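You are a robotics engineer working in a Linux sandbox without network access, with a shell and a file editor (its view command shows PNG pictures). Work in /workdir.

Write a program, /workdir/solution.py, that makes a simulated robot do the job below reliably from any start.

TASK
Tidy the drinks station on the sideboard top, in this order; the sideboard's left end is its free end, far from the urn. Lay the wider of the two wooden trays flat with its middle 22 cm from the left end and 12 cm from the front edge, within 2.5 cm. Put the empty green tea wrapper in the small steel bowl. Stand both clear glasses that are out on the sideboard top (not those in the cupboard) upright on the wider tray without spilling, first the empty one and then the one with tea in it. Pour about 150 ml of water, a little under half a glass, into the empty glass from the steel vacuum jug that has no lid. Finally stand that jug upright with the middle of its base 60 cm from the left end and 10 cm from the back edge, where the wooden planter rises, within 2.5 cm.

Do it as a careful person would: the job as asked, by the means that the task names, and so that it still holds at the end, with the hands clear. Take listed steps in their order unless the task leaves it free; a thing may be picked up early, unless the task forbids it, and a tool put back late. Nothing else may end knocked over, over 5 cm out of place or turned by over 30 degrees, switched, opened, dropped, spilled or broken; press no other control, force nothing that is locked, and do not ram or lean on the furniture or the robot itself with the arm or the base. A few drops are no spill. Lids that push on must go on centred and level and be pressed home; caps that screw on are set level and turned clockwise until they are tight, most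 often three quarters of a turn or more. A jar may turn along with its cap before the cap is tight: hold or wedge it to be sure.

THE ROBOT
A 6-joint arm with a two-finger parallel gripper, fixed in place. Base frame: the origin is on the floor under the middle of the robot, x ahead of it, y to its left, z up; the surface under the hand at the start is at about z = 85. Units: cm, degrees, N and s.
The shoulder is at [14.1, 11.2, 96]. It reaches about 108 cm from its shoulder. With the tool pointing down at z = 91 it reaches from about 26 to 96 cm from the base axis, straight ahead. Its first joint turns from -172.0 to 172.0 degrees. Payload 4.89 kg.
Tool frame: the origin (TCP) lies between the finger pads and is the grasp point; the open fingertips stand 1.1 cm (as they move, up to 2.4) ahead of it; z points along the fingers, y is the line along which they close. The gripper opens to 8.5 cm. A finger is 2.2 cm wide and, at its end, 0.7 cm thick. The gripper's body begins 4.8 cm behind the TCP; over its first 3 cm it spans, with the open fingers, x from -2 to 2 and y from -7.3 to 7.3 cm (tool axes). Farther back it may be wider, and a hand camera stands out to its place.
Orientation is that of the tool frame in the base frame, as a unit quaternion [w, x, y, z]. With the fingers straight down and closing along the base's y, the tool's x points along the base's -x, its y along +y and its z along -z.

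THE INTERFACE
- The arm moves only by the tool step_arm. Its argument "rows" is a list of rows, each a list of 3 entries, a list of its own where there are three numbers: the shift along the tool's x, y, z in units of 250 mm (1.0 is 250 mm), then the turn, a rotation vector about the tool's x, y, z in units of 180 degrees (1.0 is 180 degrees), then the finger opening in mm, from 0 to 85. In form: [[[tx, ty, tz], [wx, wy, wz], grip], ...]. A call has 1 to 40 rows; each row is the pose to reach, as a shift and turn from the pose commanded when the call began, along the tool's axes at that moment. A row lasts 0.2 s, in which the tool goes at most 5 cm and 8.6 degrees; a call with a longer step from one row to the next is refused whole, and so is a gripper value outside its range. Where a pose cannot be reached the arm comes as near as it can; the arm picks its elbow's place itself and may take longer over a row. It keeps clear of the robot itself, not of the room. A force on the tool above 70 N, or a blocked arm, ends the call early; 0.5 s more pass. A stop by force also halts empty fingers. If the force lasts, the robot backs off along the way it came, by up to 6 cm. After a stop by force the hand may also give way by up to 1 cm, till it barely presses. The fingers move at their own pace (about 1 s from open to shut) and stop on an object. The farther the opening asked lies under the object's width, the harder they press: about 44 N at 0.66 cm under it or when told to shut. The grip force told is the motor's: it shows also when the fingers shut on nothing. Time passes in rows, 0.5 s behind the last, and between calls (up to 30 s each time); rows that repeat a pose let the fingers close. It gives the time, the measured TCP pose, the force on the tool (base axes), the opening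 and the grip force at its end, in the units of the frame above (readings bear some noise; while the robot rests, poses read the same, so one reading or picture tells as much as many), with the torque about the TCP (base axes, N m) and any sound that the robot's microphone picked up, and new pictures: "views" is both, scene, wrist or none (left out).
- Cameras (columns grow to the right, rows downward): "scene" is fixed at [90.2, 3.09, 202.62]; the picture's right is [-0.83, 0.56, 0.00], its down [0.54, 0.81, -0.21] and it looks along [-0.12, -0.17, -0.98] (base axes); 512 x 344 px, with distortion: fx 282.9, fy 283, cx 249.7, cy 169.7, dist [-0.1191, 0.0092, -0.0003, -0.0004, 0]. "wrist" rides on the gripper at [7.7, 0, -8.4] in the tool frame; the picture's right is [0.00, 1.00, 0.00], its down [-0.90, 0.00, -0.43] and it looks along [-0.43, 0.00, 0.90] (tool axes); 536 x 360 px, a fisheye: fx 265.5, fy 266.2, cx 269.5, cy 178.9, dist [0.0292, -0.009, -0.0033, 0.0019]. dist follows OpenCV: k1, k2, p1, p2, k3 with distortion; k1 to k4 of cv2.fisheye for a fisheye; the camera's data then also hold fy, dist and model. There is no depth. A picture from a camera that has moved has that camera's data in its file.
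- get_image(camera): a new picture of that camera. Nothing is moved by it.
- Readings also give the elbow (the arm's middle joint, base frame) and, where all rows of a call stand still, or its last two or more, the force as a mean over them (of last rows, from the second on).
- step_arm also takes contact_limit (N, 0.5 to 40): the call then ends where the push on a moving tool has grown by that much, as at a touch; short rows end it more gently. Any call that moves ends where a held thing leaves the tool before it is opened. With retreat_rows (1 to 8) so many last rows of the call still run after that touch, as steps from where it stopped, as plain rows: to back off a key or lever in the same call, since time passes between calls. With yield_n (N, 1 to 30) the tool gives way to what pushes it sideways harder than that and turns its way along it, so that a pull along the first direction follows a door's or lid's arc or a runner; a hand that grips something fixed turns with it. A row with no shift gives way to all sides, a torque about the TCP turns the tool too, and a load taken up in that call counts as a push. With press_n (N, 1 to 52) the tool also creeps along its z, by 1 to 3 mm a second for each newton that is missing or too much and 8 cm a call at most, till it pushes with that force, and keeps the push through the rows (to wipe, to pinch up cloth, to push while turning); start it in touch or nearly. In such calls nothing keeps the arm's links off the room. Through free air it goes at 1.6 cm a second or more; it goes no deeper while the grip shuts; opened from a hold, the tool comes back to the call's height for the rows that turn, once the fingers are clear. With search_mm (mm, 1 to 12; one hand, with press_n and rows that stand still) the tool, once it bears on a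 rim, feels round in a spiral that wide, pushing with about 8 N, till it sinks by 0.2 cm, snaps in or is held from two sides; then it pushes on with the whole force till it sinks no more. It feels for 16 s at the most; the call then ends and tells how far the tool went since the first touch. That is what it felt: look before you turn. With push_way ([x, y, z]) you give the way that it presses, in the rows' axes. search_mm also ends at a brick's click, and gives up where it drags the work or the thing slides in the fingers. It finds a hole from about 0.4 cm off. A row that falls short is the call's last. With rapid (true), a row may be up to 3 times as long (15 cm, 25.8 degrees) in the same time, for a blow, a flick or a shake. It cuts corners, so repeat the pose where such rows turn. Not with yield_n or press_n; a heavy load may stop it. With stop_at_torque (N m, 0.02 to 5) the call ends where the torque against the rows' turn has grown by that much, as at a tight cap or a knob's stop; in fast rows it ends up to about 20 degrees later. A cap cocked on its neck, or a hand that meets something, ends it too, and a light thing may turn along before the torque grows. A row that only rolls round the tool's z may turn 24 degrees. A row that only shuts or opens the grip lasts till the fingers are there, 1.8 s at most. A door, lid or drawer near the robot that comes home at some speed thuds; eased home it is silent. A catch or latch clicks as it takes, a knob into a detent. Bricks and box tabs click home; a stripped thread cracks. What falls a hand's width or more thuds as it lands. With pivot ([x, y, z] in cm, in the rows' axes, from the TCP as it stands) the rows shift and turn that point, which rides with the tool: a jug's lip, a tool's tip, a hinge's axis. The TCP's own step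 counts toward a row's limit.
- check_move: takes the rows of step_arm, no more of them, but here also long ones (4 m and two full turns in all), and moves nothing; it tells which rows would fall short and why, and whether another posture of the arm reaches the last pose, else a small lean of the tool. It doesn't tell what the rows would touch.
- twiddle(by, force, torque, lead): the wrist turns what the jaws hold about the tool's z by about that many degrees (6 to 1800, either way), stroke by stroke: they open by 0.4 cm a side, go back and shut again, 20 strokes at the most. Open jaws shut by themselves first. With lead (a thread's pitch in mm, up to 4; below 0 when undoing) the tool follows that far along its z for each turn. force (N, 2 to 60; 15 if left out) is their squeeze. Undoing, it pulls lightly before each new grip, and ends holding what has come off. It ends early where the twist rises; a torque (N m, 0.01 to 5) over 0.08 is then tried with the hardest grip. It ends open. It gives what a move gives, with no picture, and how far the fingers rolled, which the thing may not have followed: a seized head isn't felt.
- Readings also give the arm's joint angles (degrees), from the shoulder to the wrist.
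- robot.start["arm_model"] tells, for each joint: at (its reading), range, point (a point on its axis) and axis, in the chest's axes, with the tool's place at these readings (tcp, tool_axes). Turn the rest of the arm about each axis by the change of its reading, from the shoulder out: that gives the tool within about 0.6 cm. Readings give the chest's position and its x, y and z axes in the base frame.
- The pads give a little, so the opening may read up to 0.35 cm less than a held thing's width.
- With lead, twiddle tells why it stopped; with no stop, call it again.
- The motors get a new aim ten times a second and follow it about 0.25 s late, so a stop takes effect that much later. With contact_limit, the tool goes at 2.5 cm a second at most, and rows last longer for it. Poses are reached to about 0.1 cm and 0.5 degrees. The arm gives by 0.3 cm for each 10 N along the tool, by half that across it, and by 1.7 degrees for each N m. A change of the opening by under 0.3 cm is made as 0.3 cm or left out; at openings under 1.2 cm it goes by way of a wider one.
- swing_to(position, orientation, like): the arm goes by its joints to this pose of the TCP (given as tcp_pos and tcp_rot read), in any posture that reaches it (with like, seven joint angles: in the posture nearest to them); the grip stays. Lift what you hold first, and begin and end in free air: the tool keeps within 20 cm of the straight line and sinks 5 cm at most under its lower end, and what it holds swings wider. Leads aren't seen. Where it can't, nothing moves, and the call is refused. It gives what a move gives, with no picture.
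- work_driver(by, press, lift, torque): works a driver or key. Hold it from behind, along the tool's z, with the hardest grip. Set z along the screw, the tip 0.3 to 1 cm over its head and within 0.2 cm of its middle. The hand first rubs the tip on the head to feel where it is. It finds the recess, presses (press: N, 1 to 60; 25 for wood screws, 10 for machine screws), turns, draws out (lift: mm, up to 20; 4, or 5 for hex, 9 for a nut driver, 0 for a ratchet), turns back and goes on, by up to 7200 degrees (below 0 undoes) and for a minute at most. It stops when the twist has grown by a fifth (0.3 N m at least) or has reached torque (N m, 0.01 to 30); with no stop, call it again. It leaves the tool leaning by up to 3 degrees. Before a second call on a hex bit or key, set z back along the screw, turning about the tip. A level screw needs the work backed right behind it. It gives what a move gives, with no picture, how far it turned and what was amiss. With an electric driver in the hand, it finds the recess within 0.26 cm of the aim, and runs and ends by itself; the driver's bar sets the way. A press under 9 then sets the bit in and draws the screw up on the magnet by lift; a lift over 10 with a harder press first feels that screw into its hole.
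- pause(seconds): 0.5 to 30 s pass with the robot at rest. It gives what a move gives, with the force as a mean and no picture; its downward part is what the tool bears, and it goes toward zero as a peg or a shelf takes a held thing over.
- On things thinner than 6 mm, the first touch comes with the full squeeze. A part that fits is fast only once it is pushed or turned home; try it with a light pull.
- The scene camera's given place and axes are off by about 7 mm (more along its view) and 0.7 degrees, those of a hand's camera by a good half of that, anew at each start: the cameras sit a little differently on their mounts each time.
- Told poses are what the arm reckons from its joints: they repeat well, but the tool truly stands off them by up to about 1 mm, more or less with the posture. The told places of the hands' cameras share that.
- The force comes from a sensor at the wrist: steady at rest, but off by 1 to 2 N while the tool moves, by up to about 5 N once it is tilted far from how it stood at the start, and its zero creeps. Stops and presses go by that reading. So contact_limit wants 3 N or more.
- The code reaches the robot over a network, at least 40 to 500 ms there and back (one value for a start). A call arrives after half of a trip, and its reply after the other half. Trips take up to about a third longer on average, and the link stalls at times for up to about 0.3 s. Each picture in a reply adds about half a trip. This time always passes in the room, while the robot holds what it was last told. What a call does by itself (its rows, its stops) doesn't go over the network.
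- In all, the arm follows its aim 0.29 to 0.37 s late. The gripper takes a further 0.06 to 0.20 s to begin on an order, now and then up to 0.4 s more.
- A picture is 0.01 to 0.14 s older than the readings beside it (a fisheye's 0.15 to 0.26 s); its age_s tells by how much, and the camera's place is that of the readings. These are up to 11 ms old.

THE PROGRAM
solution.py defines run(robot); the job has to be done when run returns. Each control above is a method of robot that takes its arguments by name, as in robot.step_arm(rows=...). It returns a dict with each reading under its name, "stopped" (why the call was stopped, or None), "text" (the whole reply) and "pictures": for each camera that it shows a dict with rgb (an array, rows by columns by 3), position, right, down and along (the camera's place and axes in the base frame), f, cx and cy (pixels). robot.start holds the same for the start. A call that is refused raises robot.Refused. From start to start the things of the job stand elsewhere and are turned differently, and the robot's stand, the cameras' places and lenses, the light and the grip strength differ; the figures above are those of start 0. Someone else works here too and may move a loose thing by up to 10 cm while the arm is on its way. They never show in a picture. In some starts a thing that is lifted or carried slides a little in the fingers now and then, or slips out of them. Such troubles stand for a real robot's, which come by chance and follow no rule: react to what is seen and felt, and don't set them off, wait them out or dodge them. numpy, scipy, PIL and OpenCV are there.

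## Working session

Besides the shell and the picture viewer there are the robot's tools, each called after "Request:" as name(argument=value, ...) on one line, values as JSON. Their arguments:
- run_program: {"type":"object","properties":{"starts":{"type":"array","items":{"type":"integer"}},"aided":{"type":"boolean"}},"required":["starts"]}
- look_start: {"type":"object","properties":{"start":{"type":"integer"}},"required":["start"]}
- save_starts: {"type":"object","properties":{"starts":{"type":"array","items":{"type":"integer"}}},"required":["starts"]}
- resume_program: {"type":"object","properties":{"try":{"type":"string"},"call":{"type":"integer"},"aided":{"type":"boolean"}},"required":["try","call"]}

Start 0 reads:
time: 0.0
tcp_pos: [45.79, -12.23, 122.83]
tcp_rot: [0.0, -0.001, 1.0, -0.001]
ft_force: [0.0, 0.0, 0.0]
ft_torque: [0.0, 0.0, 0.0]
grip_width: 8.53
grip_force: 0.1
joint angles: [-35.8, -11.7, 0.0, 87.9, 76.2, 90.1, -35.8]
elbow: [-0.6, 5.59, 137.61]
chest position: [-0.01, -0.01, 95.99]
chest axes: [[1.0, 0.0, 0.0], [0.0, 1.0, 0.0], [0.0, 0.0, 1.0]]
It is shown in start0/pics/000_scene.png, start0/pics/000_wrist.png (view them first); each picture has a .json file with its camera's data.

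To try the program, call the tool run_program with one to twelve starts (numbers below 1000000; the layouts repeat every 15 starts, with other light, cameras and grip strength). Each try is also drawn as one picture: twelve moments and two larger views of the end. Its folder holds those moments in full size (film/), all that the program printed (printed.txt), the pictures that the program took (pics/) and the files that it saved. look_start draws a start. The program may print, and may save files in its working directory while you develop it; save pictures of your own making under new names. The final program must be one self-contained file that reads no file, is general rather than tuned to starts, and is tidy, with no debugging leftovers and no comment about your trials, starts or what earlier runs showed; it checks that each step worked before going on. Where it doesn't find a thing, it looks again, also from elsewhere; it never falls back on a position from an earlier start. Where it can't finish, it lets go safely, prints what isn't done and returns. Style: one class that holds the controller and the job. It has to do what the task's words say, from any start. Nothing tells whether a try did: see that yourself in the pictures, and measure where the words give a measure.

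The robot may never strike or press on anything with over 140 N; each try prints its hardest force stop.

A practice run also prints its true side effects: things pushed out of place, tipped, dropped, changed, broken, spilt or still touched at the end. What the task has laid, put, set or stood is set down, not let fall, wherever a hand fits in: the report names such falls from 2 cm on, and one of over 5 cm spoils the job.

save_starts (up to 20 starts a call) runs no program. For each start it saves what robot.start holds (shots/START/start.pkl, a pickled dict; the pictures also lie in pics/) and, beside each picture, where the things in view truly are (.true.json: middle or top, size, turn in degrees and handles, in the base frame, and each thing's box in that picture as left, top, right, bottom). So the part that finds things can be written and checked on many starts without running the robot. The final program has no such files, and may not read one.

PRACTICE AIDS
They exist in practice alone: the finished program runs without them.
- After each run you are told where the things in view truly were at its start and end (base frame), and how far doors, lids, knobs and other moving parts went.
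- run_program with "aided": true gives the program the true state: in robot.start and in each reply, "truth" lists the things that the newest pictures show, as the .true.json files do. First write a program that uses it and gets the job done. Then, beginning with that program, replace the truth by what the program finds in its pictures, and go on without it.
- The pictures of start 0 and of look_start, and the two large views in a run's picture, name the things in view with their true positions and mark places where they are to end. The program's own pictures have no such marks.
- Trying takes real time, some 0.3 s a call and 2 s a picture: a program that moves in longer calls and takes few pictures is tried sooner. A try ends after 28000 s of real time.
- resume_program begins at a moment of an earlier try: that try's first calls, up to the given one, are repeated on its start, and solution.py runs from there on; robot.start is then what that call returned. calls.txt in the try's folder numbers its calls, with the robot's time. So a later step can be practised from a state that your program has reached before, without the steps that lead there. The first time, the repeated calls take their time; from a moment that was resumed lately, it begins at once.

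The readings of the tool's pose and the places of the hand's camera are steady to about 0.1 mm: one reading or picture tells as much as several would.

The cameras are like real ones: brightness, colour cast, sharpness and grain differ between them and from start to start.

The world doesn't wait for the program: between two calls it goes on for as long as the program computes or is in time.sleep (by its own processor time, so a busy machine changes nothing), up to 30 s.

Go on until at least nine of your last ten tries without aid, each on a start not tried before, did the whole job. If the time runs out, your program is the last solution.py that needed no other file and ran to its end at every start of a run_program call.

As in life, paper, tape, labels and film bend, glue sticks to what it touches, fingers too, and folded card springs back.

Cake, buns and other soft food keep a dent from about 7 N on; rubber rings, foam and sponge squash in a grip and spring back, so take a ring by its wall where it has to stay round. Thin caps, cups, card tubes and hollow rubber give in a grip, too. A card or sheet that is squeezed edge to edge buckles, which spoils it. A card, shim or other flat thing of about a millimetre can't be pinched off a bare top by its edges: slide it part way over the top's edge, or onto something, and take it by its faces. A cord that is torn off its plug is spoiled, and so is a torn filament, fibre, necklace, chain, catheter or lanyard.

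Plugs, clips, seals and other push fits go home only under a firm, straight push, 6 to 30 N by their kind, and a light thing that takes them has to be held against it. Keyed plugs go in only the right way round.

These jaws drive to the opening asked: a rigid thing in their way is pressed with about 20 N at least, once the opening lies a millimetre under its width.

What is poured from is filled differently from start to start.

```bash
cd /workdir && ls -laR . | head -50 && cat start0/pics/*.json; nproc; free -g; python3 -c "import sys, numpy, scipy, cv2, PIL; print(sys.version, numpy.__version__, scipy.__version__, cv2.__version__, PIL.__version__)"; pip list 2>/dev/null
```

```text
.:
total 16
drwxr-xr-x  4 agent agent 4096 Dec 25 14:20 .
drwxr-xr-x 22 root  root  4096 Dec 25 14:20 ..
drwxr-xr-x  2 agent agent 4096 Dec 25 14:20 pics
drwxr-xr-x  3 agent agent 4096 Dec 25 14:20 start0

./pics:
total 8
drwxr-xr-x 2 agent agent 4096 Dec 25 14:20 .
drwxr-xr-x 4 agent agent 4096 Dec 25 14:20 ..

./start0:
total 12
drwxr-xr-x 3 agent agent 4096 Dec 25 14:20 .
drwxr-xr-x 4 agent agent 4096 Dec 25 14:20 ..
drwxr-xr-x 2 agent agent 4096 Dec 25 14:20 pics

./start0/pics:
total 576
drwxr-xr-x 2 agent agent   4096 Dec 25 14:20 .
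drwxr-xr-x 3 agent agent   4096 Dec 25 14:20 ..
-rw-r--r-- 1 agent agent    273 Jan  1  1970 000_scene.json
-rw-r--r-- 1 agent agent 279972 Jan  1  1970 000_scene.png
-rw-r--r-- 1 agent agent    272 Jan  1  1970 000_wrist.json
-rw-r--r-- 1 agent agent 290195 Jan  1  1970 000_wrist.png
{"position": [90.2, 3.09, 202.62], "right": [-0.8311, 0.5562, 0.0], "down": [0.5441, 0.813, -0.2074], "along": [-0.1153, -0.1723, -0.9783], "f": 282.9, "cx": 249.7, "cy": 169.7, "fy": 283.0, "dist": [-0.1191, 0.0092, -0.0003, -0.0004, 0], "model": "radial", "age_s": 0.036}{"position": [38.11, -12.14, 131.26], "right": [-0.0023, 1.0, -0.0027], "down": [0.9022, 0.0033, 0.4311], "along": [0.4311, -0.0014, -0.9022], "f": 265.5, "cx": 269.5, "cy": 178.9, "fy": 266.2, "dist": [0.0292, -0.009, -0.0033, 0.0019], "model": "fisheye", "age_s": 0.231}2
               total        used        free      shared  buff/cache   available
Mem:               3           0           3           0           0           3
Swap:              0           0           0
3.13.15 (main, Aug  5 2026, 12:25:43) [GCC 15.3.0] 2.3.5 1.16.1 4.12.0 12.3.0
```

View /workdir/start0/pics/000_scene.png

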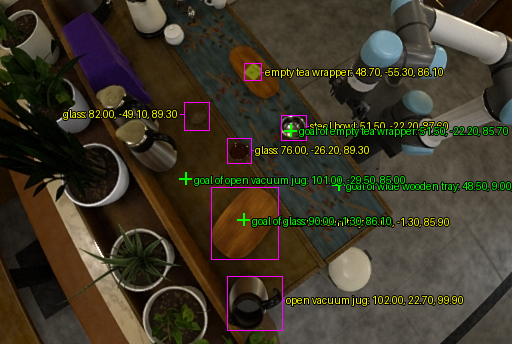

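View /workdir/start0/pics/000_wrist.png

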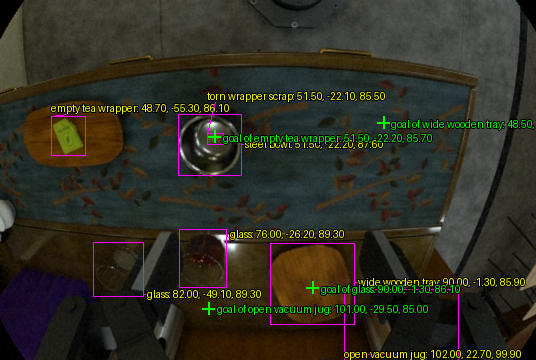

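Request:
save_starts(starts=[0,1,2,3,4,5,6,7,8,9,10,11,12,13,14,15,16,17,18,19])

```text
shots/0: start.pkl, pics/000_scene.true.json, pics/000_wrist.true.json
shots/1: start.pkl, pics/000_scene.true.json, pics/000_wrist.true.json
shots/2: start.pkl, pics/000_scene.true.json, pics/000_wrist.true.json
shots/3: start.pkl, pics/000_scene.true.json, pics/000_wrist.true.json
shots/4: start.pkl, pics/000_scene.true.json, pics/000_wrist.true.json
shots/5: start.pkl, pics/000_scene.true.json, pics/000_wrist.true.json
shots/6: start.pkl, pics/000_scene.true.json, pics/000_wrist.true.json
shots/7: start.pkl, pics/000_scene.true.json, pics/000_wrist.true.json
shots/8: start.pkl, pics/000_scene.true.json, pics/000_wrist.true.json
shots/9: start.pkl, pics/000_scene.true.json, pics/000_wrist.true.json
shots/10: start.pkl, pics/000_scene.true.json, pics/000_wrist.true.json
shots/11: start.pkl, pics/000_scene.true.json, pics/000_wrist.true.json
shots/12: start.pkl, pics/000_scene.true.json, pics/000_wrist.true.json
shots/13: start.pkl, pics/000_scene.true.json, pics/000_wrist.true.json
shots/14: start.pkl, pics/000_scene.true.json, pics/000_wrist.true.json
shots/15: start.pkl, pics/000_scene.true.json, pics/000_wrist.true.json
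shots/16: start.pkl, pics/000_scene.true.json, pics/000_wrist.true.json
shots/17: start.pkl, pics/000_scene.true.json, pics/000_wrist.true.json
shots/18: start.pkl, pics/000_scene.true.json, pics/000_wrist.true.json
shots/19: start.pkl, pics/000_scene.true.json, pics/000_wrist.true.json
```

Request:
look_start(start=1)

```text
time: 0.0
tcp_pos: [44.44, -34.11, 117.25]
tcp_rot: [-0.002, 0.0, 1.0, 0.0]
ft_force: [0.0, 0.0, 0.0]
ft_torque: [0.0, 0.0, 0.0]
grip_width: 8.52
grip_force: 0.1
joint angles: [-56.6, 0.8, 0.0, 84.8, 85.5, 90.1, -56.7]
elbow: [6.89, -0.1, 138.49]
chest position: [0.0, 0.01, 96.0]
chest axes: [[1.0, -0.0002, 0.0], [0.0002, 1.0, 0.0], [0.0, 0.0, 1.0]]
pictures: runs/002_start1/pics/000_scene.png, runs/002_start1/pics/000_wrist.png
```

```bash
cd /workdir && ls -R shots/0 runs; cat shots/0/pics/000_scene.true.json; echo; cat shots/0/pics/000_wrist.true.json; python3 -c "
import pickle
d=pickle.load(open('shots/0/start.pkl','rb'))
for k,v in d.items():
    if k=='pictures':
        for c,p in v.items(): print(c,{a:(b.shape if a=='rgb' else b) for a,b in p.items()})
    else: print(k,v)
"
```

```text
runs:
002_start1

runs/002_start1:
pics

runs/002_start1/pics:
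000_scene.json
000_scene.png
000_wrist.json
000_wrist.png

shots/0:
pics
start.pkl

shots/0/pics:
000_scene.json
000_scene.png
000_scene.true.json
000_wrist.json
000_wrist.png
000_wrist.true.json
{"time_s": 0.0, "things": [{"name": "wide wooden tray", "centre": [90.0, -1.3, 85.9], "size": [30.0, 18.8, 1.8], "yaw": -163.0, "tilt": 0, "foot_top_z": [85.0, 86.8], "box": [211, 187, 278, 259]}, {"name": "sideboard top", "top": [73.9, -67.5, 85.0], "size": [196.0, 73.9], "yaw": -90.0}, {"name": "empty tea wrapper", "centre": [48.7, -55.3, 86.1], "corners": [[53.3, -57.4, 86.0], [51.6, -50.9, 86.2], [45.7, -54.0, 86.1], [46.4, -59.1, 86.0]], "top_z": 86.8, "own_corners": [[45.7, -54.0, 86.1], [46.4, -59.1, 86.0], [53.3, -57.4, 86.0], [51.6, -50.9, 86.2]], "lies_open": 1.0, "box": [244, 63, 261, 80]}, {"name": "steel bowl", "centre": [51.5, -22.2, 87.6], "size": [10.6, 10.3, 5.2], "yaw": -49.0, "tilt": 0, "foot_top_z": [85.0, 90.2], "box": [281, 115, 306, 140]}, {"name": "glass", "centre": [82.0, -49.1, 89.3], "size": [9.4, 9.2, 8.6], "yaw": 9.0, "tilt": 0, "foot_top_z": [85.0, 93.6], "box": [184, 102, 209, 130]}, {"name": "glass", "centre": [76.0, -26.2, 89.3], "size": [9.4, 9.2, 8.6], "yaw": -41.0, "tilt": 0, "foot_top_z": [85.0, 93.6], "box": [227, 138, 251, 163]}, {"name": "open vacuum jug", "centre": [102.0, 22.7, 99.9], "size": [18.2, 13.3, 29.8], "yaw": 167.0, "tilt": 0, "foot_top_z": [85.0, 114.8], "handles": [[94.0, 24.6, 106.0]], "box": [227, 276, 282, 330]}, {"name": "jug row's left end", "top": [103.0, -29.5, 85.0], "size": [14.0, 15.0], "yaw": -90.0}, {"name": "torn wrapper scrap", "centre": [51.5, -22.1, 85.5], "corners": [[51.2, -20.3, 85.5], [51.2, -20.3, 85.5], [50.5, -22.9, 85.6], [52.5, -23.5, 85.4]], "top_z": 85.6, "own_corners": [[50.5, -22.9, 85.6], [52.5,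 -23.5, 85.4], [52.0, -22.2, 85.5], [51.2, -20.3, 85.5]], "lies_open": 1.0}]}
{"time_s": 0.0, "things": [{"name": "wide wooden tray", "centre": [90.0, -1.3, 85.9], "size": [30.0, 18.8, 1.8], "yaw": -163.0, "tilt": 0, "foot_top_z": [85.0, 86.8], "box": [270, 243, 354, 324]}, {"name": "sideboard top", "top": [73.9, -67.5, 85.0], "size": [196.0, 73.9], "yaw": -90.0}, {"name": "empty tea wrapper", "centre": [48.7, -55.3, 86.1], "corners": [[53.3, -57.4, 86.0], [51.6, -50.9, 86.2], [45.7, -54.0, 86.1], [46.4, -59.1, 86.0]], "top_z": 86.8, "own_corners": [[45.7, -54.0, 86.1], [46.4, -59.1, 86.0], [53.3, -57.4, 86.0], [51.6, -50.9, 86.2]], "lies_open": 1.0, "box": [51, 116, 85, 155]}, {"name": "steel bowl", "centre": [51.5, -22.2, 87.6], "size": [10.6, 10.3, 5.2], "yaw": -49.0, "tilt": 0, "foot_top_z": [85.0, 90.2], "box": [178, 114, 241, 175]}, {"name": "glass", "centre": [82.0, -49.1, 89.3], "size": [9.4, 9.2, 8.6], "yaw": 9.0, "tilt": 0, "foot_top_z": [85.0, 93.6], "box": [93, 242, 143, 296]}, {"name": "glass", "centre": [76.0, -26.2, 89.3], "size": [9.4, 9.2, 8.6], "yaw": -41.0, "tilt": 0, "foot_top_z": [85.0, 93.6], "box": [179, 229, 226, 287]}, {"name": "open vacuum jug", "centre": [102.0, 22.7, 99.9], "size": [18.2, 13.3, 29.8], "yaw": 167.0, "tilt": 0, "foot_top_z": [85.0, 114.8], "handles": [[94.0, 24.6, 106.0]], "box": [344, 289, 458, 417]}, {"name": "jug row's left end", "top": [103.0, -29.5, 85.0], "size": [14.0, 15.0], "yaw": -90.0}, {"name": "torn wrapper scrap", "centre": [51.5, -22.1, 85.5], "corners": [[51.2, -20.3, 85.5], [51.2, -20.3, 85.5], [50.5, -22.9, 85.6], [52.5, -23.5, 85.4]], "top_z": 85.6, "own_corners": [[50.5, -22.9, 85.6], [52.5, -23.5, 85.4], [52.0, -22.2, 85.5], [51.2, -20.3, 85.5]], "lies_open": 1.0, "box": [207, 133, 223, 144]}]}stopped None
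text time: 0.0
tcp_pos: [45.79, -12.23, 122.83]
tcp_rot: [0.0, -0.001, 1.0, -0.001]
ft_force: [0.0, 0.0, 0.0]
ft_torque: [0.0, 0.0, 0.0]
grip_width: 8.53
grip_force: 0.1
joint angles: [-35.8, -11.7, 0.0, 87.9, 76.2, 90.1, -35.8]
elbow: [-0.6, 5.59, 137.61]
chest position: [-0.01, -0.01, 95.99]
chest axes: [[1.0, 0.0, 0.0], [0.0, 1.0, 0.0], [0.0, 0.0, 1.0]]
time 0.0
tcp_pos [45.79, -12.23, 122.83]
tcp_rot [0.0, -0.001, 1.0, -0.001]
ft_force [0.0, 0.0, 0.0]
ft_torque [0.0, 0.0, 0.0]
grip_width 8.53
grip_force 0.1
joint angles [-35.8, -11.7, 0.0, 87.9, 76.2, 90.1, -35.8]
elbow [-0.6, 5.59, 137.61]
chest position [-0.01, -0.01, 95.99]
chest axes [[1.0, 0.0, 0.0], [0.0, 1.0, 0.0], [0.0, 0.0, 1.0]]
scene {'position': array([ 90.2 ,   3.09, 202.62]), 'right': array([-0.8311,  0.5562,  0.    ]), 'down': array([ 0.5441,  0.813 , -0.2074]), 'along': array([-0.1153, -0.1723, -0.9783]), 'f': 282.9, 'cx': 249.7, 'cy': 169.7, 'fy': 283.0, 'dist': array([-0.1191,  0.0092, -0.0003, -0.0004,  0.    ]), 'model': 'radial', 'age_s': 0.036, 'rgb': (344, 512, 3)}
wrist {'position': array([ 38.11, -12.14, 131.26]), 'right': array([-0.0023,  1.    , -0.0027]), 'down': array([0.9022, 0.0033, 0.4311]), 'along': array([ 0.4311, -0.0014, -0.9022]), 'f': 265.5, 'cx': 269.5, 'cy': 178.9, 'fy': 266.2, 'dist': array([ 0.0292, -0.009 , -0.0033,  0.0019]), 'model': 'fisheye', 'age_s': 0.231, 'rgb': (360, 536, 3)}
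arm_model {'at': [-35.79, -11.74, 0.0, 87.89, 76.22, 90.09, -35.85], 'range': [[-170.0, 170.0], [-95.0, 112.0], [0.0, 0.0], [2.0, 164.0], [-66.0, 273.0], [-170.0, 170.0], [-175.0, 175.0]], 'point': [[6.0, 0.0, 0.0], [14.07, 11.19, 0.0], [14.07, 11.19, 0.0], [-0.6, 5.62, 41.61], [30.27, -16.64, 51.0], [37.7, -6.33, 51.0], [45.81, -12.2, 41.01]], 'axis': [[0.0, 0.0, 1.0], [0.5848, 0.8112, 0.0], [0.0, 0.0, 0.0], [0.5848, 0.8112, 0.0], [-0.5848, -0.8112, 0.0], [-0.8112, 0.5848, -0.0013], [0.0001, -0.002, -1.0]], 'slides': [False, False, False, False, False, False, False], 'tcp': [45.81, -12.23, 26.8], 'tool_axes': [[-1.0, -0.001, -0.0001], [-0.001, 1.0, -0.002], [0.0001, -0.002, -1.0]]}
```

View /workdir/runs/002_start1/pics/000_scene.png

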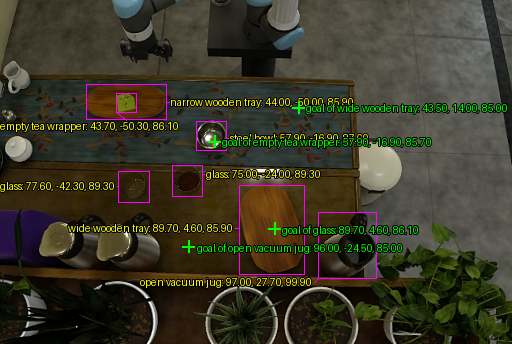

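```bash
cd /workdir && mkdir -p tmp && cat > tmp/tab.py <<'E'
import json,pickle,numpy as np,cv2
for s in range(20):
    d=pickle.load(open(f'shots/{s}/start.pkl','rb'))
    T={}
    th=json.load(open(f'shots/{s}/pics/000_scene.true.json'))['things']
    print('---',s,'tcp',d['tcp_pos'],d['tcp_rot'],'cam',d['pictures']['scene']['position'],d['pictures']['scene']['along'],d['pictures']['scene']['f'],d['pictures']['scene']['rgb'].shape,d['pictures']['wrist']['rgb'].shape,d['pictures']['wrist']['f'],d['chest position'])
    for t in th:
        print('   ',t['name'],t.get('centre',t.get('top')),t.get('size',''),t.get('yaw',''),t.get('handles',''), t.get('top_z',''))
E
python3 tmp/tab.py
cat > tmp/mont.py <<'E'
import pickle,numpy as np,cv2
for cam in ('scene','wrist'):
  for k in range(0,16,4):
    ims=[]
    for s in range(k,k+4):
        d=pickle.load(open(f'shots/{s}/start.pkl','rb'))
        im=d['pictures'][cam]['rgb'][:,:,::-1].copy()
        im=(255*(im/255.)**0.7).astype(np.uint8)
        im=cv2.resize(im,(900,604),interpolation=cv2.INTER_CUBIC)
        cv2.putText(im,str(s),(5,25),0,0.8,(0,255,255),2)
        ims.append(im)
    cv2.imwrite(f'tmp/m_{cam}_{k}.png',np.vstack([np.hstack(ims[:2]),np.hstack(ims[2:])]))
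E
python3 tmp/mont.py
```

```text
--- 0 tcp [45.79, -12.23, 122.83] [0.0, -0.001, 1.0, -0.001] cam [ 90.2    3.09 202.62] [-0.1153 -0.1723 -0.9783] 282.9 (344, 512, 3) (360, 536, 3) 265.5 [-0.01, -0.01, 95.99]
    wide wooden tray [90.0, -1.3, 85.9] [30.0, 18.8, 1.8] -163.0  
    sideboard top [73.9, -67.5, 85.0] [196.0, 73.9] -90.0  
    empty tea wrapper [48.7, -55.3, 86.1]    86.8
    steel bowl [51.5, -22.2, 87.6] [10.6, 10.3, 5.2] -49.0  
    glass [82.0, -49.1, 89.3] [9.4, 9.2, 8.6] 9.0  
    glass [76.0, -26.2, 89.3] [9.4, 9.2, 8.6] -41.0  
    open vacuum jug [102.0, 22.7, 99.9] [18.2, 13.3, 29.8] 167.0 [[94.0, 24.6, 106.0]] 
    jug row's left end [103.0, -29.5, 85.0] [14.0, 15.0] -90.0  
    torn wrapper scrap [51.5, -22.1, 85.5]    85.6
--- 1 tcp [44.44, -34.11, 117.25] [-0.002, 0.0, 1.0, 0.0] cam [113.97  -3.55 232.44] [-0.2954 -0.0031 -0.9554] 431.3 (344, 512, 3) (360, 536, 3) 265.5 [0.0, 0.01, 96.0]
    wide wooden tray [89.7, 4.6, 85.9] [30.0, 18.8, 1.8] -163.0  
    sideboard top [68.9, -62.5, 85.0] [196.0, 73.9] -90.0  
    empty tea wrapper [43.7, -50.3, 86.1]    86.8
    steel bowl [57.9, -16.9, 87.6] [10.6, 10.3, 5.2] -12.0  
    glass [77.6, -42.3, 89.3] [9.4, 9.2, 8.6] -82.0  
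    glass [75.0, -24.0, 89.3] [9.4, 9.2, 8.6] -90.0  
    open vacuum jug [97.0, 27.7, 99.9] [18.2, 13.3, 29.8] 167.0 [[89.0, 29.5, 106.0]] 
    jug row's left end [98.0, -24.5, 85.0] [14.0, 15.0] -90.0  
    narrow wooden tray [44.0, -50.0, 85.9] [30.0, 14.0, 1.8] -90.0  
    torn wrapper scrap [57.8, -16.9, 85.5]    85.6
--- 2 tcp [34.13, 18.46, 119.71] [0.0, 0.0, 1.0, 0.0] cam [ 98.87   1.6  200.14] [-0.289  -0.0764 -0.9543] 294.2 (344, 512, 3) (360, 536, 3) 265.5 [0.0, 0.01, 96.01]
    wide wooden tray [83.6, 3.3, 85.9] [30.0, 18.8, 1.8] -163.0  
    sideboard top [68.9, -62.5, 85.0] [196.0, 73.9] -90.0  
    empty tea wrapper [43.7, -50.3, 86.1]    86.8
    steel bowl [61.8, -26.9, 87.6] [10.6, 10.3, 5.2] -31.0  
    glass [84.8, -42.4, 89.3] [9.4, 9.2, 8.6] -90.0  
    glass [79.0, -23.9, 89.3] [9.4, 9.2, 8.6] 165.0  
    open vacuum jug [97.0, 27.7, 99.9] [18.2, 13.3, 29.8] 167.0 [[89.0, 29.5, 106.0]] 
    jug row's left end [98.0, -24.5, 85.0] [14.0, 15.0] -90.0  
--- 3 tcp [33.43, -34.27, 122.22] [0.0, 0.0, 1.0, 0.0] cam [ 87.03  20.09 195.91] [-0.1258 -0.2721 -0.954 ] 282.6 (344, 512, 3) (360, 536, 3) 265.5 [-0.0, 0.0, 96.01]
    wide wooden tray [85.8, 4.1, 85.9] [30.0, 18.8, 1.8] -163.0  
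    sideboard top [68.9, -62.5, 85.0] [196.0, 73.9] -90.0  
    empty tea wrapper [43.7, -50.3, 86.1]    86.8
    steel bowl [46.4, -21.9, 87.6] [10.6, 10.3, 5.2] 177.0  
    glass [77.9, -52.8, 89.3] [9.4, 9.2, 8.6] -101.0  
    glass [71.8, -22.0, 89.3] [9.4, 9.2, 8.6] 6.0  
    open vacuum jug [97.0, 27.7, 99.9] [18.2, 13.3, 29.8] 167.0 [[89.0, 29.5, 106.0]] 
    jug row's left end [98.0, -24.5, 85.0] [14.0, 15.0] -90.0  
    torn wrapper scrap [46.5, -21.9, 85.5]    85.6
    narrow wooden tray [44.0, -50.0, 85.9] [30.0, 14.0, 1.8] -90.0  
--- 4 tcp [47.38, 2.65, 122.83] [0.0, 0.0, 1.0, 0.0] cam [ 49.98   7.8  206.01] [ 0.1599 -0.1629 -0.9736] 350.1 (344, 512, 3) (360, 536, 3) 265.5 [-0.01, 0.01, 96.02]
    wide wooden tray [85.0, 8.5, 85.9] [30.0, 18.8, 1.8] -163.0  
    sideboard top [68.9, -57.5, 85.0] [196.0, 73.9] -90.0  
    empty tea wrapper [43.7, -45.3, 86.1]    86.8
    steel bowl [51.0, -18.5, 87.6] [10.6, 10.3, 5.2] 13.0  
    glass [77.9, -41.2, 89.3] [9.4, 9.2, 8.6] 173.0  
    glass [68.9, -16.7, 89.3] [9.4, 9.2, 8.6] -61.0  
    open vacuum jug [97.0, 32.7, 99.9] [18.2, 13.3, 29.8] 167.0 [[89.0, 34.6, 106.0]] 
    jug row's left end [98.0, -19.5, 85.0] [14.0, 15.0] -90.0  
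    torn wrapper scrap [50.9, -18.5, 85.5]    85.6
--- 5 tcp [41.35, 29.63, 122.43] [0.0, 0.0, 1.0, 0.0] cam [ 81.81  30.07 198.81] [-0.0461 -0.2861 -0.9571] 297.4 (344, 512, 3) (360, 536, 3) 265.5 [-0.01, -0.01, 96.01]
    wide wooden tray [88.5, 8.8, 85.9] [30.0, 18.8, 1.8] -163.0  
    sideboard top [73.9, -57.5, 85.0] [196.0, 73.9] -90.0  
    empty tea wrapper [48.7, -45.3, 86.1]    86.8
    steel bowl [54.3, -5.5, 87.6] [10.6, 10.3, 5.2] 85.0  
    glass [82.4, -45.0, 89.3] [9.4, 9.2, 8.6] -127.0  
    glass [80.0, -19.0, 89.3] [9.4, 9.2, 8.6] -90.0  
    open vacuum jug [102.0, 32.7, 99.9] [18.2, 13.3, 29.8] 167.0 [[94.0, 34.5, 106.0]] 
    jug row's left end [103.0, -19.5, 85.0] [14.0, 15.0] -90.0  
--- 6 tcp [57.46, -11.19, 117.07] [-0.001, 0.0, 1.0, 0.0] cam [ 93.36  12.89 202.45] [-0.1832 -0.153  -0.9711] 294.5 (344, 512, 3) (360, 536, 3) 265.5 [0.0, 0.01, 96.01]
    wide wooden tray [83.6, 8.2, 85.9] [30.0, 18.8, 1.8] -163.0  
    sideboard top [68.9, -57.5, 85.0] [196.0, 73.9] -90.0  
    empty tea wrapper [43.7, -45.3, 86.1]    86.8
    steel bowl [54.3, -18.8, 87.6] [10.6, 10.3, 5.2] -79.0  
    glass [78.6, -35.9, 89.3] [9.4, 9.2, 8.6] 169.0  
    glass [69.9, -17.7, 89.3] [9.4, 9.2, 8.6] 0.0  
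    open vacuum jug [97.0, 32.7, 99.9] [18.2, 13.3, 29.8] 167.0 [[89.0, 34.5, 106.0]] 
    jug row's left end [98.0, -19.5, 85.0] [14.0, 15.0] -90.0  
    torn wrapper scrap [54.3, -18.7, 85.5]    85.6
--- 7 tcp [47.58, -4.64, 121.75] [0.0, 0.0, 1.0, 0.0] cam [ 83.89  21.39 200.48] [-0.0908 -0.2724 -0.9579] 288.7 (344, 512, 3) (360, 536, 3) 265.5 [0.01, -0.01, 96.02]
    wide wooden tray [83.8, 2.4, 85.9] [30.0, 18.8, 1.8] -163.0  
    sideboard top [68.9, -62.5, 85.0] [196.0, 73.9] -90.0  
    empty tea wrapper [43.7, -50.3, 86.1]    86.8
    steel bowl [48.1, -25.9, 87.6] [10.6, 10.3, 5.2] -62.0  
    glass [77.4, -42.6, 89.3] [9.4, 9.2, 8.6] 62.0  
    glass [75.0, -24.0, 89.3] [9.4, 9.2, 8.6] -90.0  
    open vacuum jug [97.0, 27.7, 99.9] [18.2, 13.3, 29.8] 167.0 [[89.0, 29.6, 106.0]] 
    jug row's left end [98.0, -24.5, 85.0] [14.0, 15.0] -90.0  
    torn wrapper scrap [48.1, -25.8, 85.5]    85.6
--- 8 tcp [45.67, 2.47, 121.75] [0.0, 0.0, 1.0, 0.0] cam [ 99.12  22.29 229.11] [-0.2048 -0.2509 -0.9461] 352.0 (344, 512, 3) (360, 536, 3) 265.5 [-0.01, -0.01, 96.02]
    wide wooden tray [83.3, 1.8, 85.9] [30.0, 18.8, 1.8] -163.0  
    sideboard top [68.9, -62.5, 85.0] [196.0, 73.9] -90.0  
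    empty tea wrapper [43.7, -50.3, 86.1]    86.8
    steel bowl [66.5, -39.3, 87.6] [10.6, 10.3, 5.2] 40.0  
    glass [76.9, -54.2, 89.3] [9.4, 9.2, 8.6] 168.0  
    glass [71.7, -23.8, 89.3] [9.4, 9.2, 8.6] 101.0  
    open vacuum jug [97.0, 27.7, 99.9] [18.2, 13.3, 29.8] 167.0 [[89.0, 29.5, 106.0]] 
    jug row's left end [98.0, -24.5, 85.0] [14.0, 15.0] -90.0  
--- 9 tcp [49.59, 10.36, 122.71] [0.0, 0.0, 1.0, 0.0] cam [ 79.94  -7.62 205.9 ] [-0.1266  0.0219 -0.9917] 343.4 (344, 512, 3) (360, 536, 3) 265.5 [0.01, -0.01, 96.01]
    wide wooden tray [89.7, 4.6, 85.9] [30.0, 18.8, 1.8] -163.0  
    sideboard top [68.9, -62.5, 85.0] [196.0, 73.9] -90.0  
    empty tea wrapper [43.7, -50.3, 86.1]    86.8
    steel bowl [44.2, -11.8, 87.6] [10.6, 10.3, 5.2] -21.0  
    glass [79.4, -40.8, 89.3] [9.4, 9.2, 8.6] 9.0  
    glass [75.0, -24.0, 89.3] [9.4, 9.2, 8.6] -90.0  
    open vacuum jug [97.0, 27.7, 99.9] [18.2, 13.3, 29.8] 167.0 [[89.0, 29.6, 106.0]] 
    jug row's left end [98.0, -24.5, 85.0] [14.0, 15.0] -90.0  
    torn wrapper scrap [44.2, -11.8, 85.5]    85.6
--- 10 tcp [47.63, 14.56, 125.71] [0.0, 0.0, 1.0, 0.0] cam [ 84.86  21.28 199.47] [-0.0725 -0.2996 -0.9513] 296.6 (344, 512, 3) (360, 536, 3) 265.5 [0.0, 0.01, 96.0]
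    wide wooden tray [94.7, -0.4, 85.9] [30.0, 18.8, 1.8] -163.0  
    sideboard top [73.9, -67.5, 85.0] [196.0, 73.9] -90.0  
    empty tea wrapper [48.7, -55.3, 86.1]    86.8
    steel bowl [57.2, -27.5, 87.6] [10.6, 10.3, 5.2] -116.0  
    glass [81.9, -47.4, 89.3] [9.4, 9.2, 8.6] 36.0  
    glass [80.0, -29.0, 89.3] [9.4, 9.2, 8.6] -90.0  
    open vacuum jug [102.0, 22.7, 99.9] [18.2, 13.3, 29.8] 167.0 [[94.0, 24.5, 106.0]] 
    jug row's left end [103.0, -29.5, 85.0] [14.0, 15.0] -90.0  
--- 11 tcp [46.15, 6.51, 122.97] [0.0, 0.0, 1.0, 0.0] cam [ 81.82  10.31 201.36] [-0.0709 -0.2255 -0.9717] 282.3 (344, 512, 3) (360, 536, 3) 265.5 [-0.0, -0.0, 96.0]
    wide wooden tray [89.7, -0.4, 85.9] [30.0, 18.8, 1.8] -163.0  
    sideboard top [68.9, -67.5, 85.0] [196.0, 73.9] -90.0  
    empty tea wrapper [43.7, -55.3, 86.1]    86.8
    steel bowl [62.3, -44.4, 87.6] [10.6, 10.3, 5.2] 123.0  
    glass [84.8, -47.4, 89.3] [9.4, 9.2, 8.6] -90.0  
    glass [72.8, -28.1, 89.3] [9.4, 9.2, 8.6] -123.0  
    open vacuum jug [97.0, 22.7, 99.9] [18.2, 13.3, 29.8] 167.0 [[89.0, 24.6, 106.0]] 
    jug row's left end [98.0, -29.5, 85.0] [14.0, 15.0] -90.0  
--- 12 tcp [54.75, 18.01, 119.22] [-0.001, 0.0, 1.0, 0.0] cam [ 97.42  11.09 199.26] [-0.2458 -0.2014 -0.9482] 283.3 (344, 512, 3) (360, 536, 3) 265.5 [0.01, -0.0, 95.99]
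    wide wooden tray [78.8, 1.4, 85.9] [30.0, 18.8, 1.8] -163.0  
    sideboard top [68.9, -62.5, 85.0] [196.0, 73.9] -90.0  
    empty tea wrapper [43.7, -50.3, 86.1]    86.8
    steel bowl [47.0, -18.5, 87.6] [10.6, 10.3, 5.2] -53.0  
    glass [79.1, -45.1, 89.3] [9.4, 9.2, 8.6] -177.0  
    glass [77.5, -20.8, 89.3] [9.4, 9.2, 8.6] 174.0  
    open vacuum jug [97.0, 27.7, 99.9] [18.2, 13.3, 29.8] 167.0 [[89.0, 29.5, 106.0]] 
    jug row's left end [98.0, -24.5, 85.0] [14.0, 15.0] -90.0  
--- 13 tcp [51.7, 18.81, 123.01] [0.0, 0.0, 1.0, 0.0] cam [ 77.81 -20.78 204.96] [-0.07    0.0505 -0.9963] 349.6 (344, 512, 3) (360, 536, 3) 265.5 [0.01, 0.0, 95.99]
    wide wooden tray [90.4, 4.2, 85.9] [30.0, 18.8, 1.8] -163.0  
    sideboard top [68.9, -62.5, 85.0] [196.0, 73.9] -90.0  
    empty tea wrapper [43.7, -50.3, 86.1]    86.8
    steel bowl [53.7, -25.6, 87.6] [10.6, 10.3, 5.2] 57.0  
    glass [84.8, -42.4, 89.3] [9.4, 9.2, 8.6] -90.0  
    glass [79.5, -27.6, 89.3] [9.4, 9.2, 8.6] -99.0  
    open vacuum jug [97.0, 27.7, 99.9] [18.2, 13.3, 29.8] 167.0 [[89.0, 29.5, 106.0]] 
    jug row's left end [98.0, -24.5, 85.0] [14.0, 15.0] -90.0  
--- 14 tcp [56.0, -1.86, 120.82] [0.0, 0.001, 1.0, -0.001] cam [ 97.23  11.96 199.33] [-0.2407 -0.2127 -0.947 ] 284.9 (344, 512, 3) (360, 536, 3) 265.5 [-0.0, -0.01, 95.98]
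    wide wooden tray [77.0, 1.0, 85.9] [30.0, 18.8, 1.8] -163.0  
    sideboard top [68.9, -62.5, 85.0] [196.0, 73.9] -90.0  
    empty tea wrapper [43.7, -50.3, 86.1]    86.8
    steel bowl [49.4, -12.8, 87.6] [10.6, 10.3, 5.2] -84.0  
    glass [76.5, -41.2, 89.3] [9.4, 9.2, 8.6] 162.0  
    glass [75.0, -24.0, 89.3] [9.4, 9.2, 8.6] -90.0  
    open vacuum jug [97.0, 27.7, 99.9] [18.2, 13.3, 29.8] 167.0 [[89.0, 29.5, 106.0]] 
    jug row's left end [98.0, -24.5, 85.0] [14.0, 15.0] -90.0  
    torn wrapper scrap [49.4, -12.8, 85.5]    85.6
--- 15 tcp [46.09, 8.26, 118.05] [0.0, 0.0, 1.0, 0.0] cam [ 82.54  33.97 232.33] [-0.0573 -0.3229 -0.9447] 383.5 (344, 512, 3) (360, 536, 3) 265.5 [0.0, 0.01, 96.01]
    wide wooden tray [90.0, -1.3, 85.9] [30.0, 18.8, 1.8] -163.0  
    sideboard top [73.9, -67.5, 85.0] [196.0, 73.9] -90.0  
    empty tea wrapper [48.7, -55.3, 86.1]    86.8
    steel bowl [51.5, -22.2, 87.6] [10.6, 10.3, 5.2] -49.0  
    glass [82.0, -49.1, 89.3] [9.4, 9.2, 8.6] 9.0  
    glass [76.0, -26.2, 89.3] [9.4, 9.2, 8.6] -41.0  
    open vacuum jug [102.0, 22.7, 99.9] [18.2, 13.3, 29.8] 167.0 [[94.0, 24.5, 106.0]] 
    jug row's left end [103.0, -29.5, 85.0] [14.0, 15.0] -90.0  
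--- 16 tcp [23.21, -31.12, 126.92] [0.0, 0.0, 1.0, 0.0] cam [ 82.56   8.3  205.15] [-0.1038 -0.1842 -0.9774] 274.4 (344, 512, 3) (360, 536, 3) 265.5 [0.0, -0.0, 96.01]
    wide wooden tray [89.7, 4.6, 85.9] [30.0, 18.8, 1.8] -163.0  
    sideboard top [68.9, -62.5, 85.0] [196.0, 73.9] -90.0  
    empty tea wrapper [43.7, -50.3, 86.1]    86.8
    steel bowl [57.9, -16.9, 87.6] [10.6, 10.3, 5.2] -12.0  
    glass [77.6, -42.3, 89.3] [9.4, 9.2, 8.6] -82.0  
    glass [75.0, -24.0, 89.3] [9.4, 9.2, 8.6] -90.0  
    open vacuum jug [97.0, 27.7, 99.9] [18.2, 13.3, 29.8] 167.0 [[89.0, 29.6, 106.0]] 
    jug row's left end [98.0, -24.5, 85.0] [14.0, 15.0] -90.0  
--- 17 tcp [37.14, 23.01, 117.23] [0.001, 0.0, 1.0, 0.0] cam [ 87.49   2.84 203.5 ] [-0.1852 -0.0981 -0.9778] 278.4 (344, 512, 3) (360, 536, 3) 265.5 [-0.01, -0.01, 96.01]
    wide wooden tray [83.6, 3.3, 85.9] [30.0, 18.8, 1.8] -163.0  
    sideboard top [68.9, -62.5, 85.0] [196.0, 73.9] -90.0  
    empty tea wrapper [43.7, -50.3, 86.1]    86.8
    steel bowl [61.8, -26.9, 87.6] [10.6, 10.3, 5.2] -31.0  
    glass [84.8, -42.4, 89.3] [9.4, 9.2, 8.6] -90.0  
    glass [79.0, -23.9, 89.3] [9.4, 9.2, 8.6] 165.0  
    open vacuum jug [97.0, 27.7, 99.9] [18.2, 13.3, 29.8] 167.0 [[89.0, 29.5, 106.0]] 
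    jug row's left end [98.0, -24.5, 85.0] [14.0, 15.0] -90.0  
--- 18 tcp [52.82, -18.74, 119.13] [0.0, 0.0, 1.0, 0.0] cam [100.76   9.07 232.07] [-0.2107 -0.1754 -0.9617] 337.1 (344, 512, 3) (360, 536, 3) 265.5 [-0.0, -0.02, 96.02]
    wide wooden tray [85.8, 4.1, 85.9] [30.0, 18.8, 1.8] -163.0  
    sideboard top [68.9, -62.5, 85.0] [196.0, 73.9] -90.0  
    empty tea wrapper [43.7, -50.3, 86.1]    86.8
    steel bowl [46.4, -21.9, 87.6] [10.6, 10.3, 5.2] 177.0  
    glass [77.9, -52.8, 89.3] [9.4, 9.2, 8.6] -101.0  
    glass [71.8, -22.0, 89.3] [9.4, 9.2, 8.6] 7.0  
    open vacuum jug [97.0, 27.7, 99.9] [18.2, 13.3, 29.8] 167.0 [[89.0, 29.6, 106.0]] 
    jug row's left end [98.0, -24.5, 85.0] [14.0, 15.0] -90.0  
    torn wrapper scrap [46.5, -21.9, 85.5]    85.6
--- 19 tcp [45.49, -13.54, 123.55] [0.001, 0.0, 1.0, -0.001] cam [ 90.09   5.13 203.6 ] [-0.2048 -0.0868 -0.9749] 281.1 (344, 512, 3) (360, 536, 3) 265.5 [0.0, -0.01, 96.02]
    wide wooden tray [85.0, 8.5, 85.9] [30.0, 18.8, 1.8] -163.0  
    sideboard top [68.9, -57.5, 85.0] [196.0, 73.9] -90.0  
    empty tea wrapper [43.7, -45.3, 86.1]    86.8
    steel bowl [51.0, -18.5, 87.6] [10.6, 10.3, 5.2] 13.0  
    glass [77.9, -41.2, 89.3] [9.4, 9.2, 8.6] 173.0  
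    glass [68.9, -16.7, 89.3] [9.4, 9.2, 8.6] -61.0  
    open vacuum jug [97.0, 32.7, 99.9] [18.2, 13.3, 29.8] 167.0 [[89.0, 34.5, 106.0]] 
    jug row's left end [98.0, -19.5, 85.0] [14.0, 15.0] -90.0  
    torn wrapper scrap [50.9, -18.5, 85.5]    85.6
```

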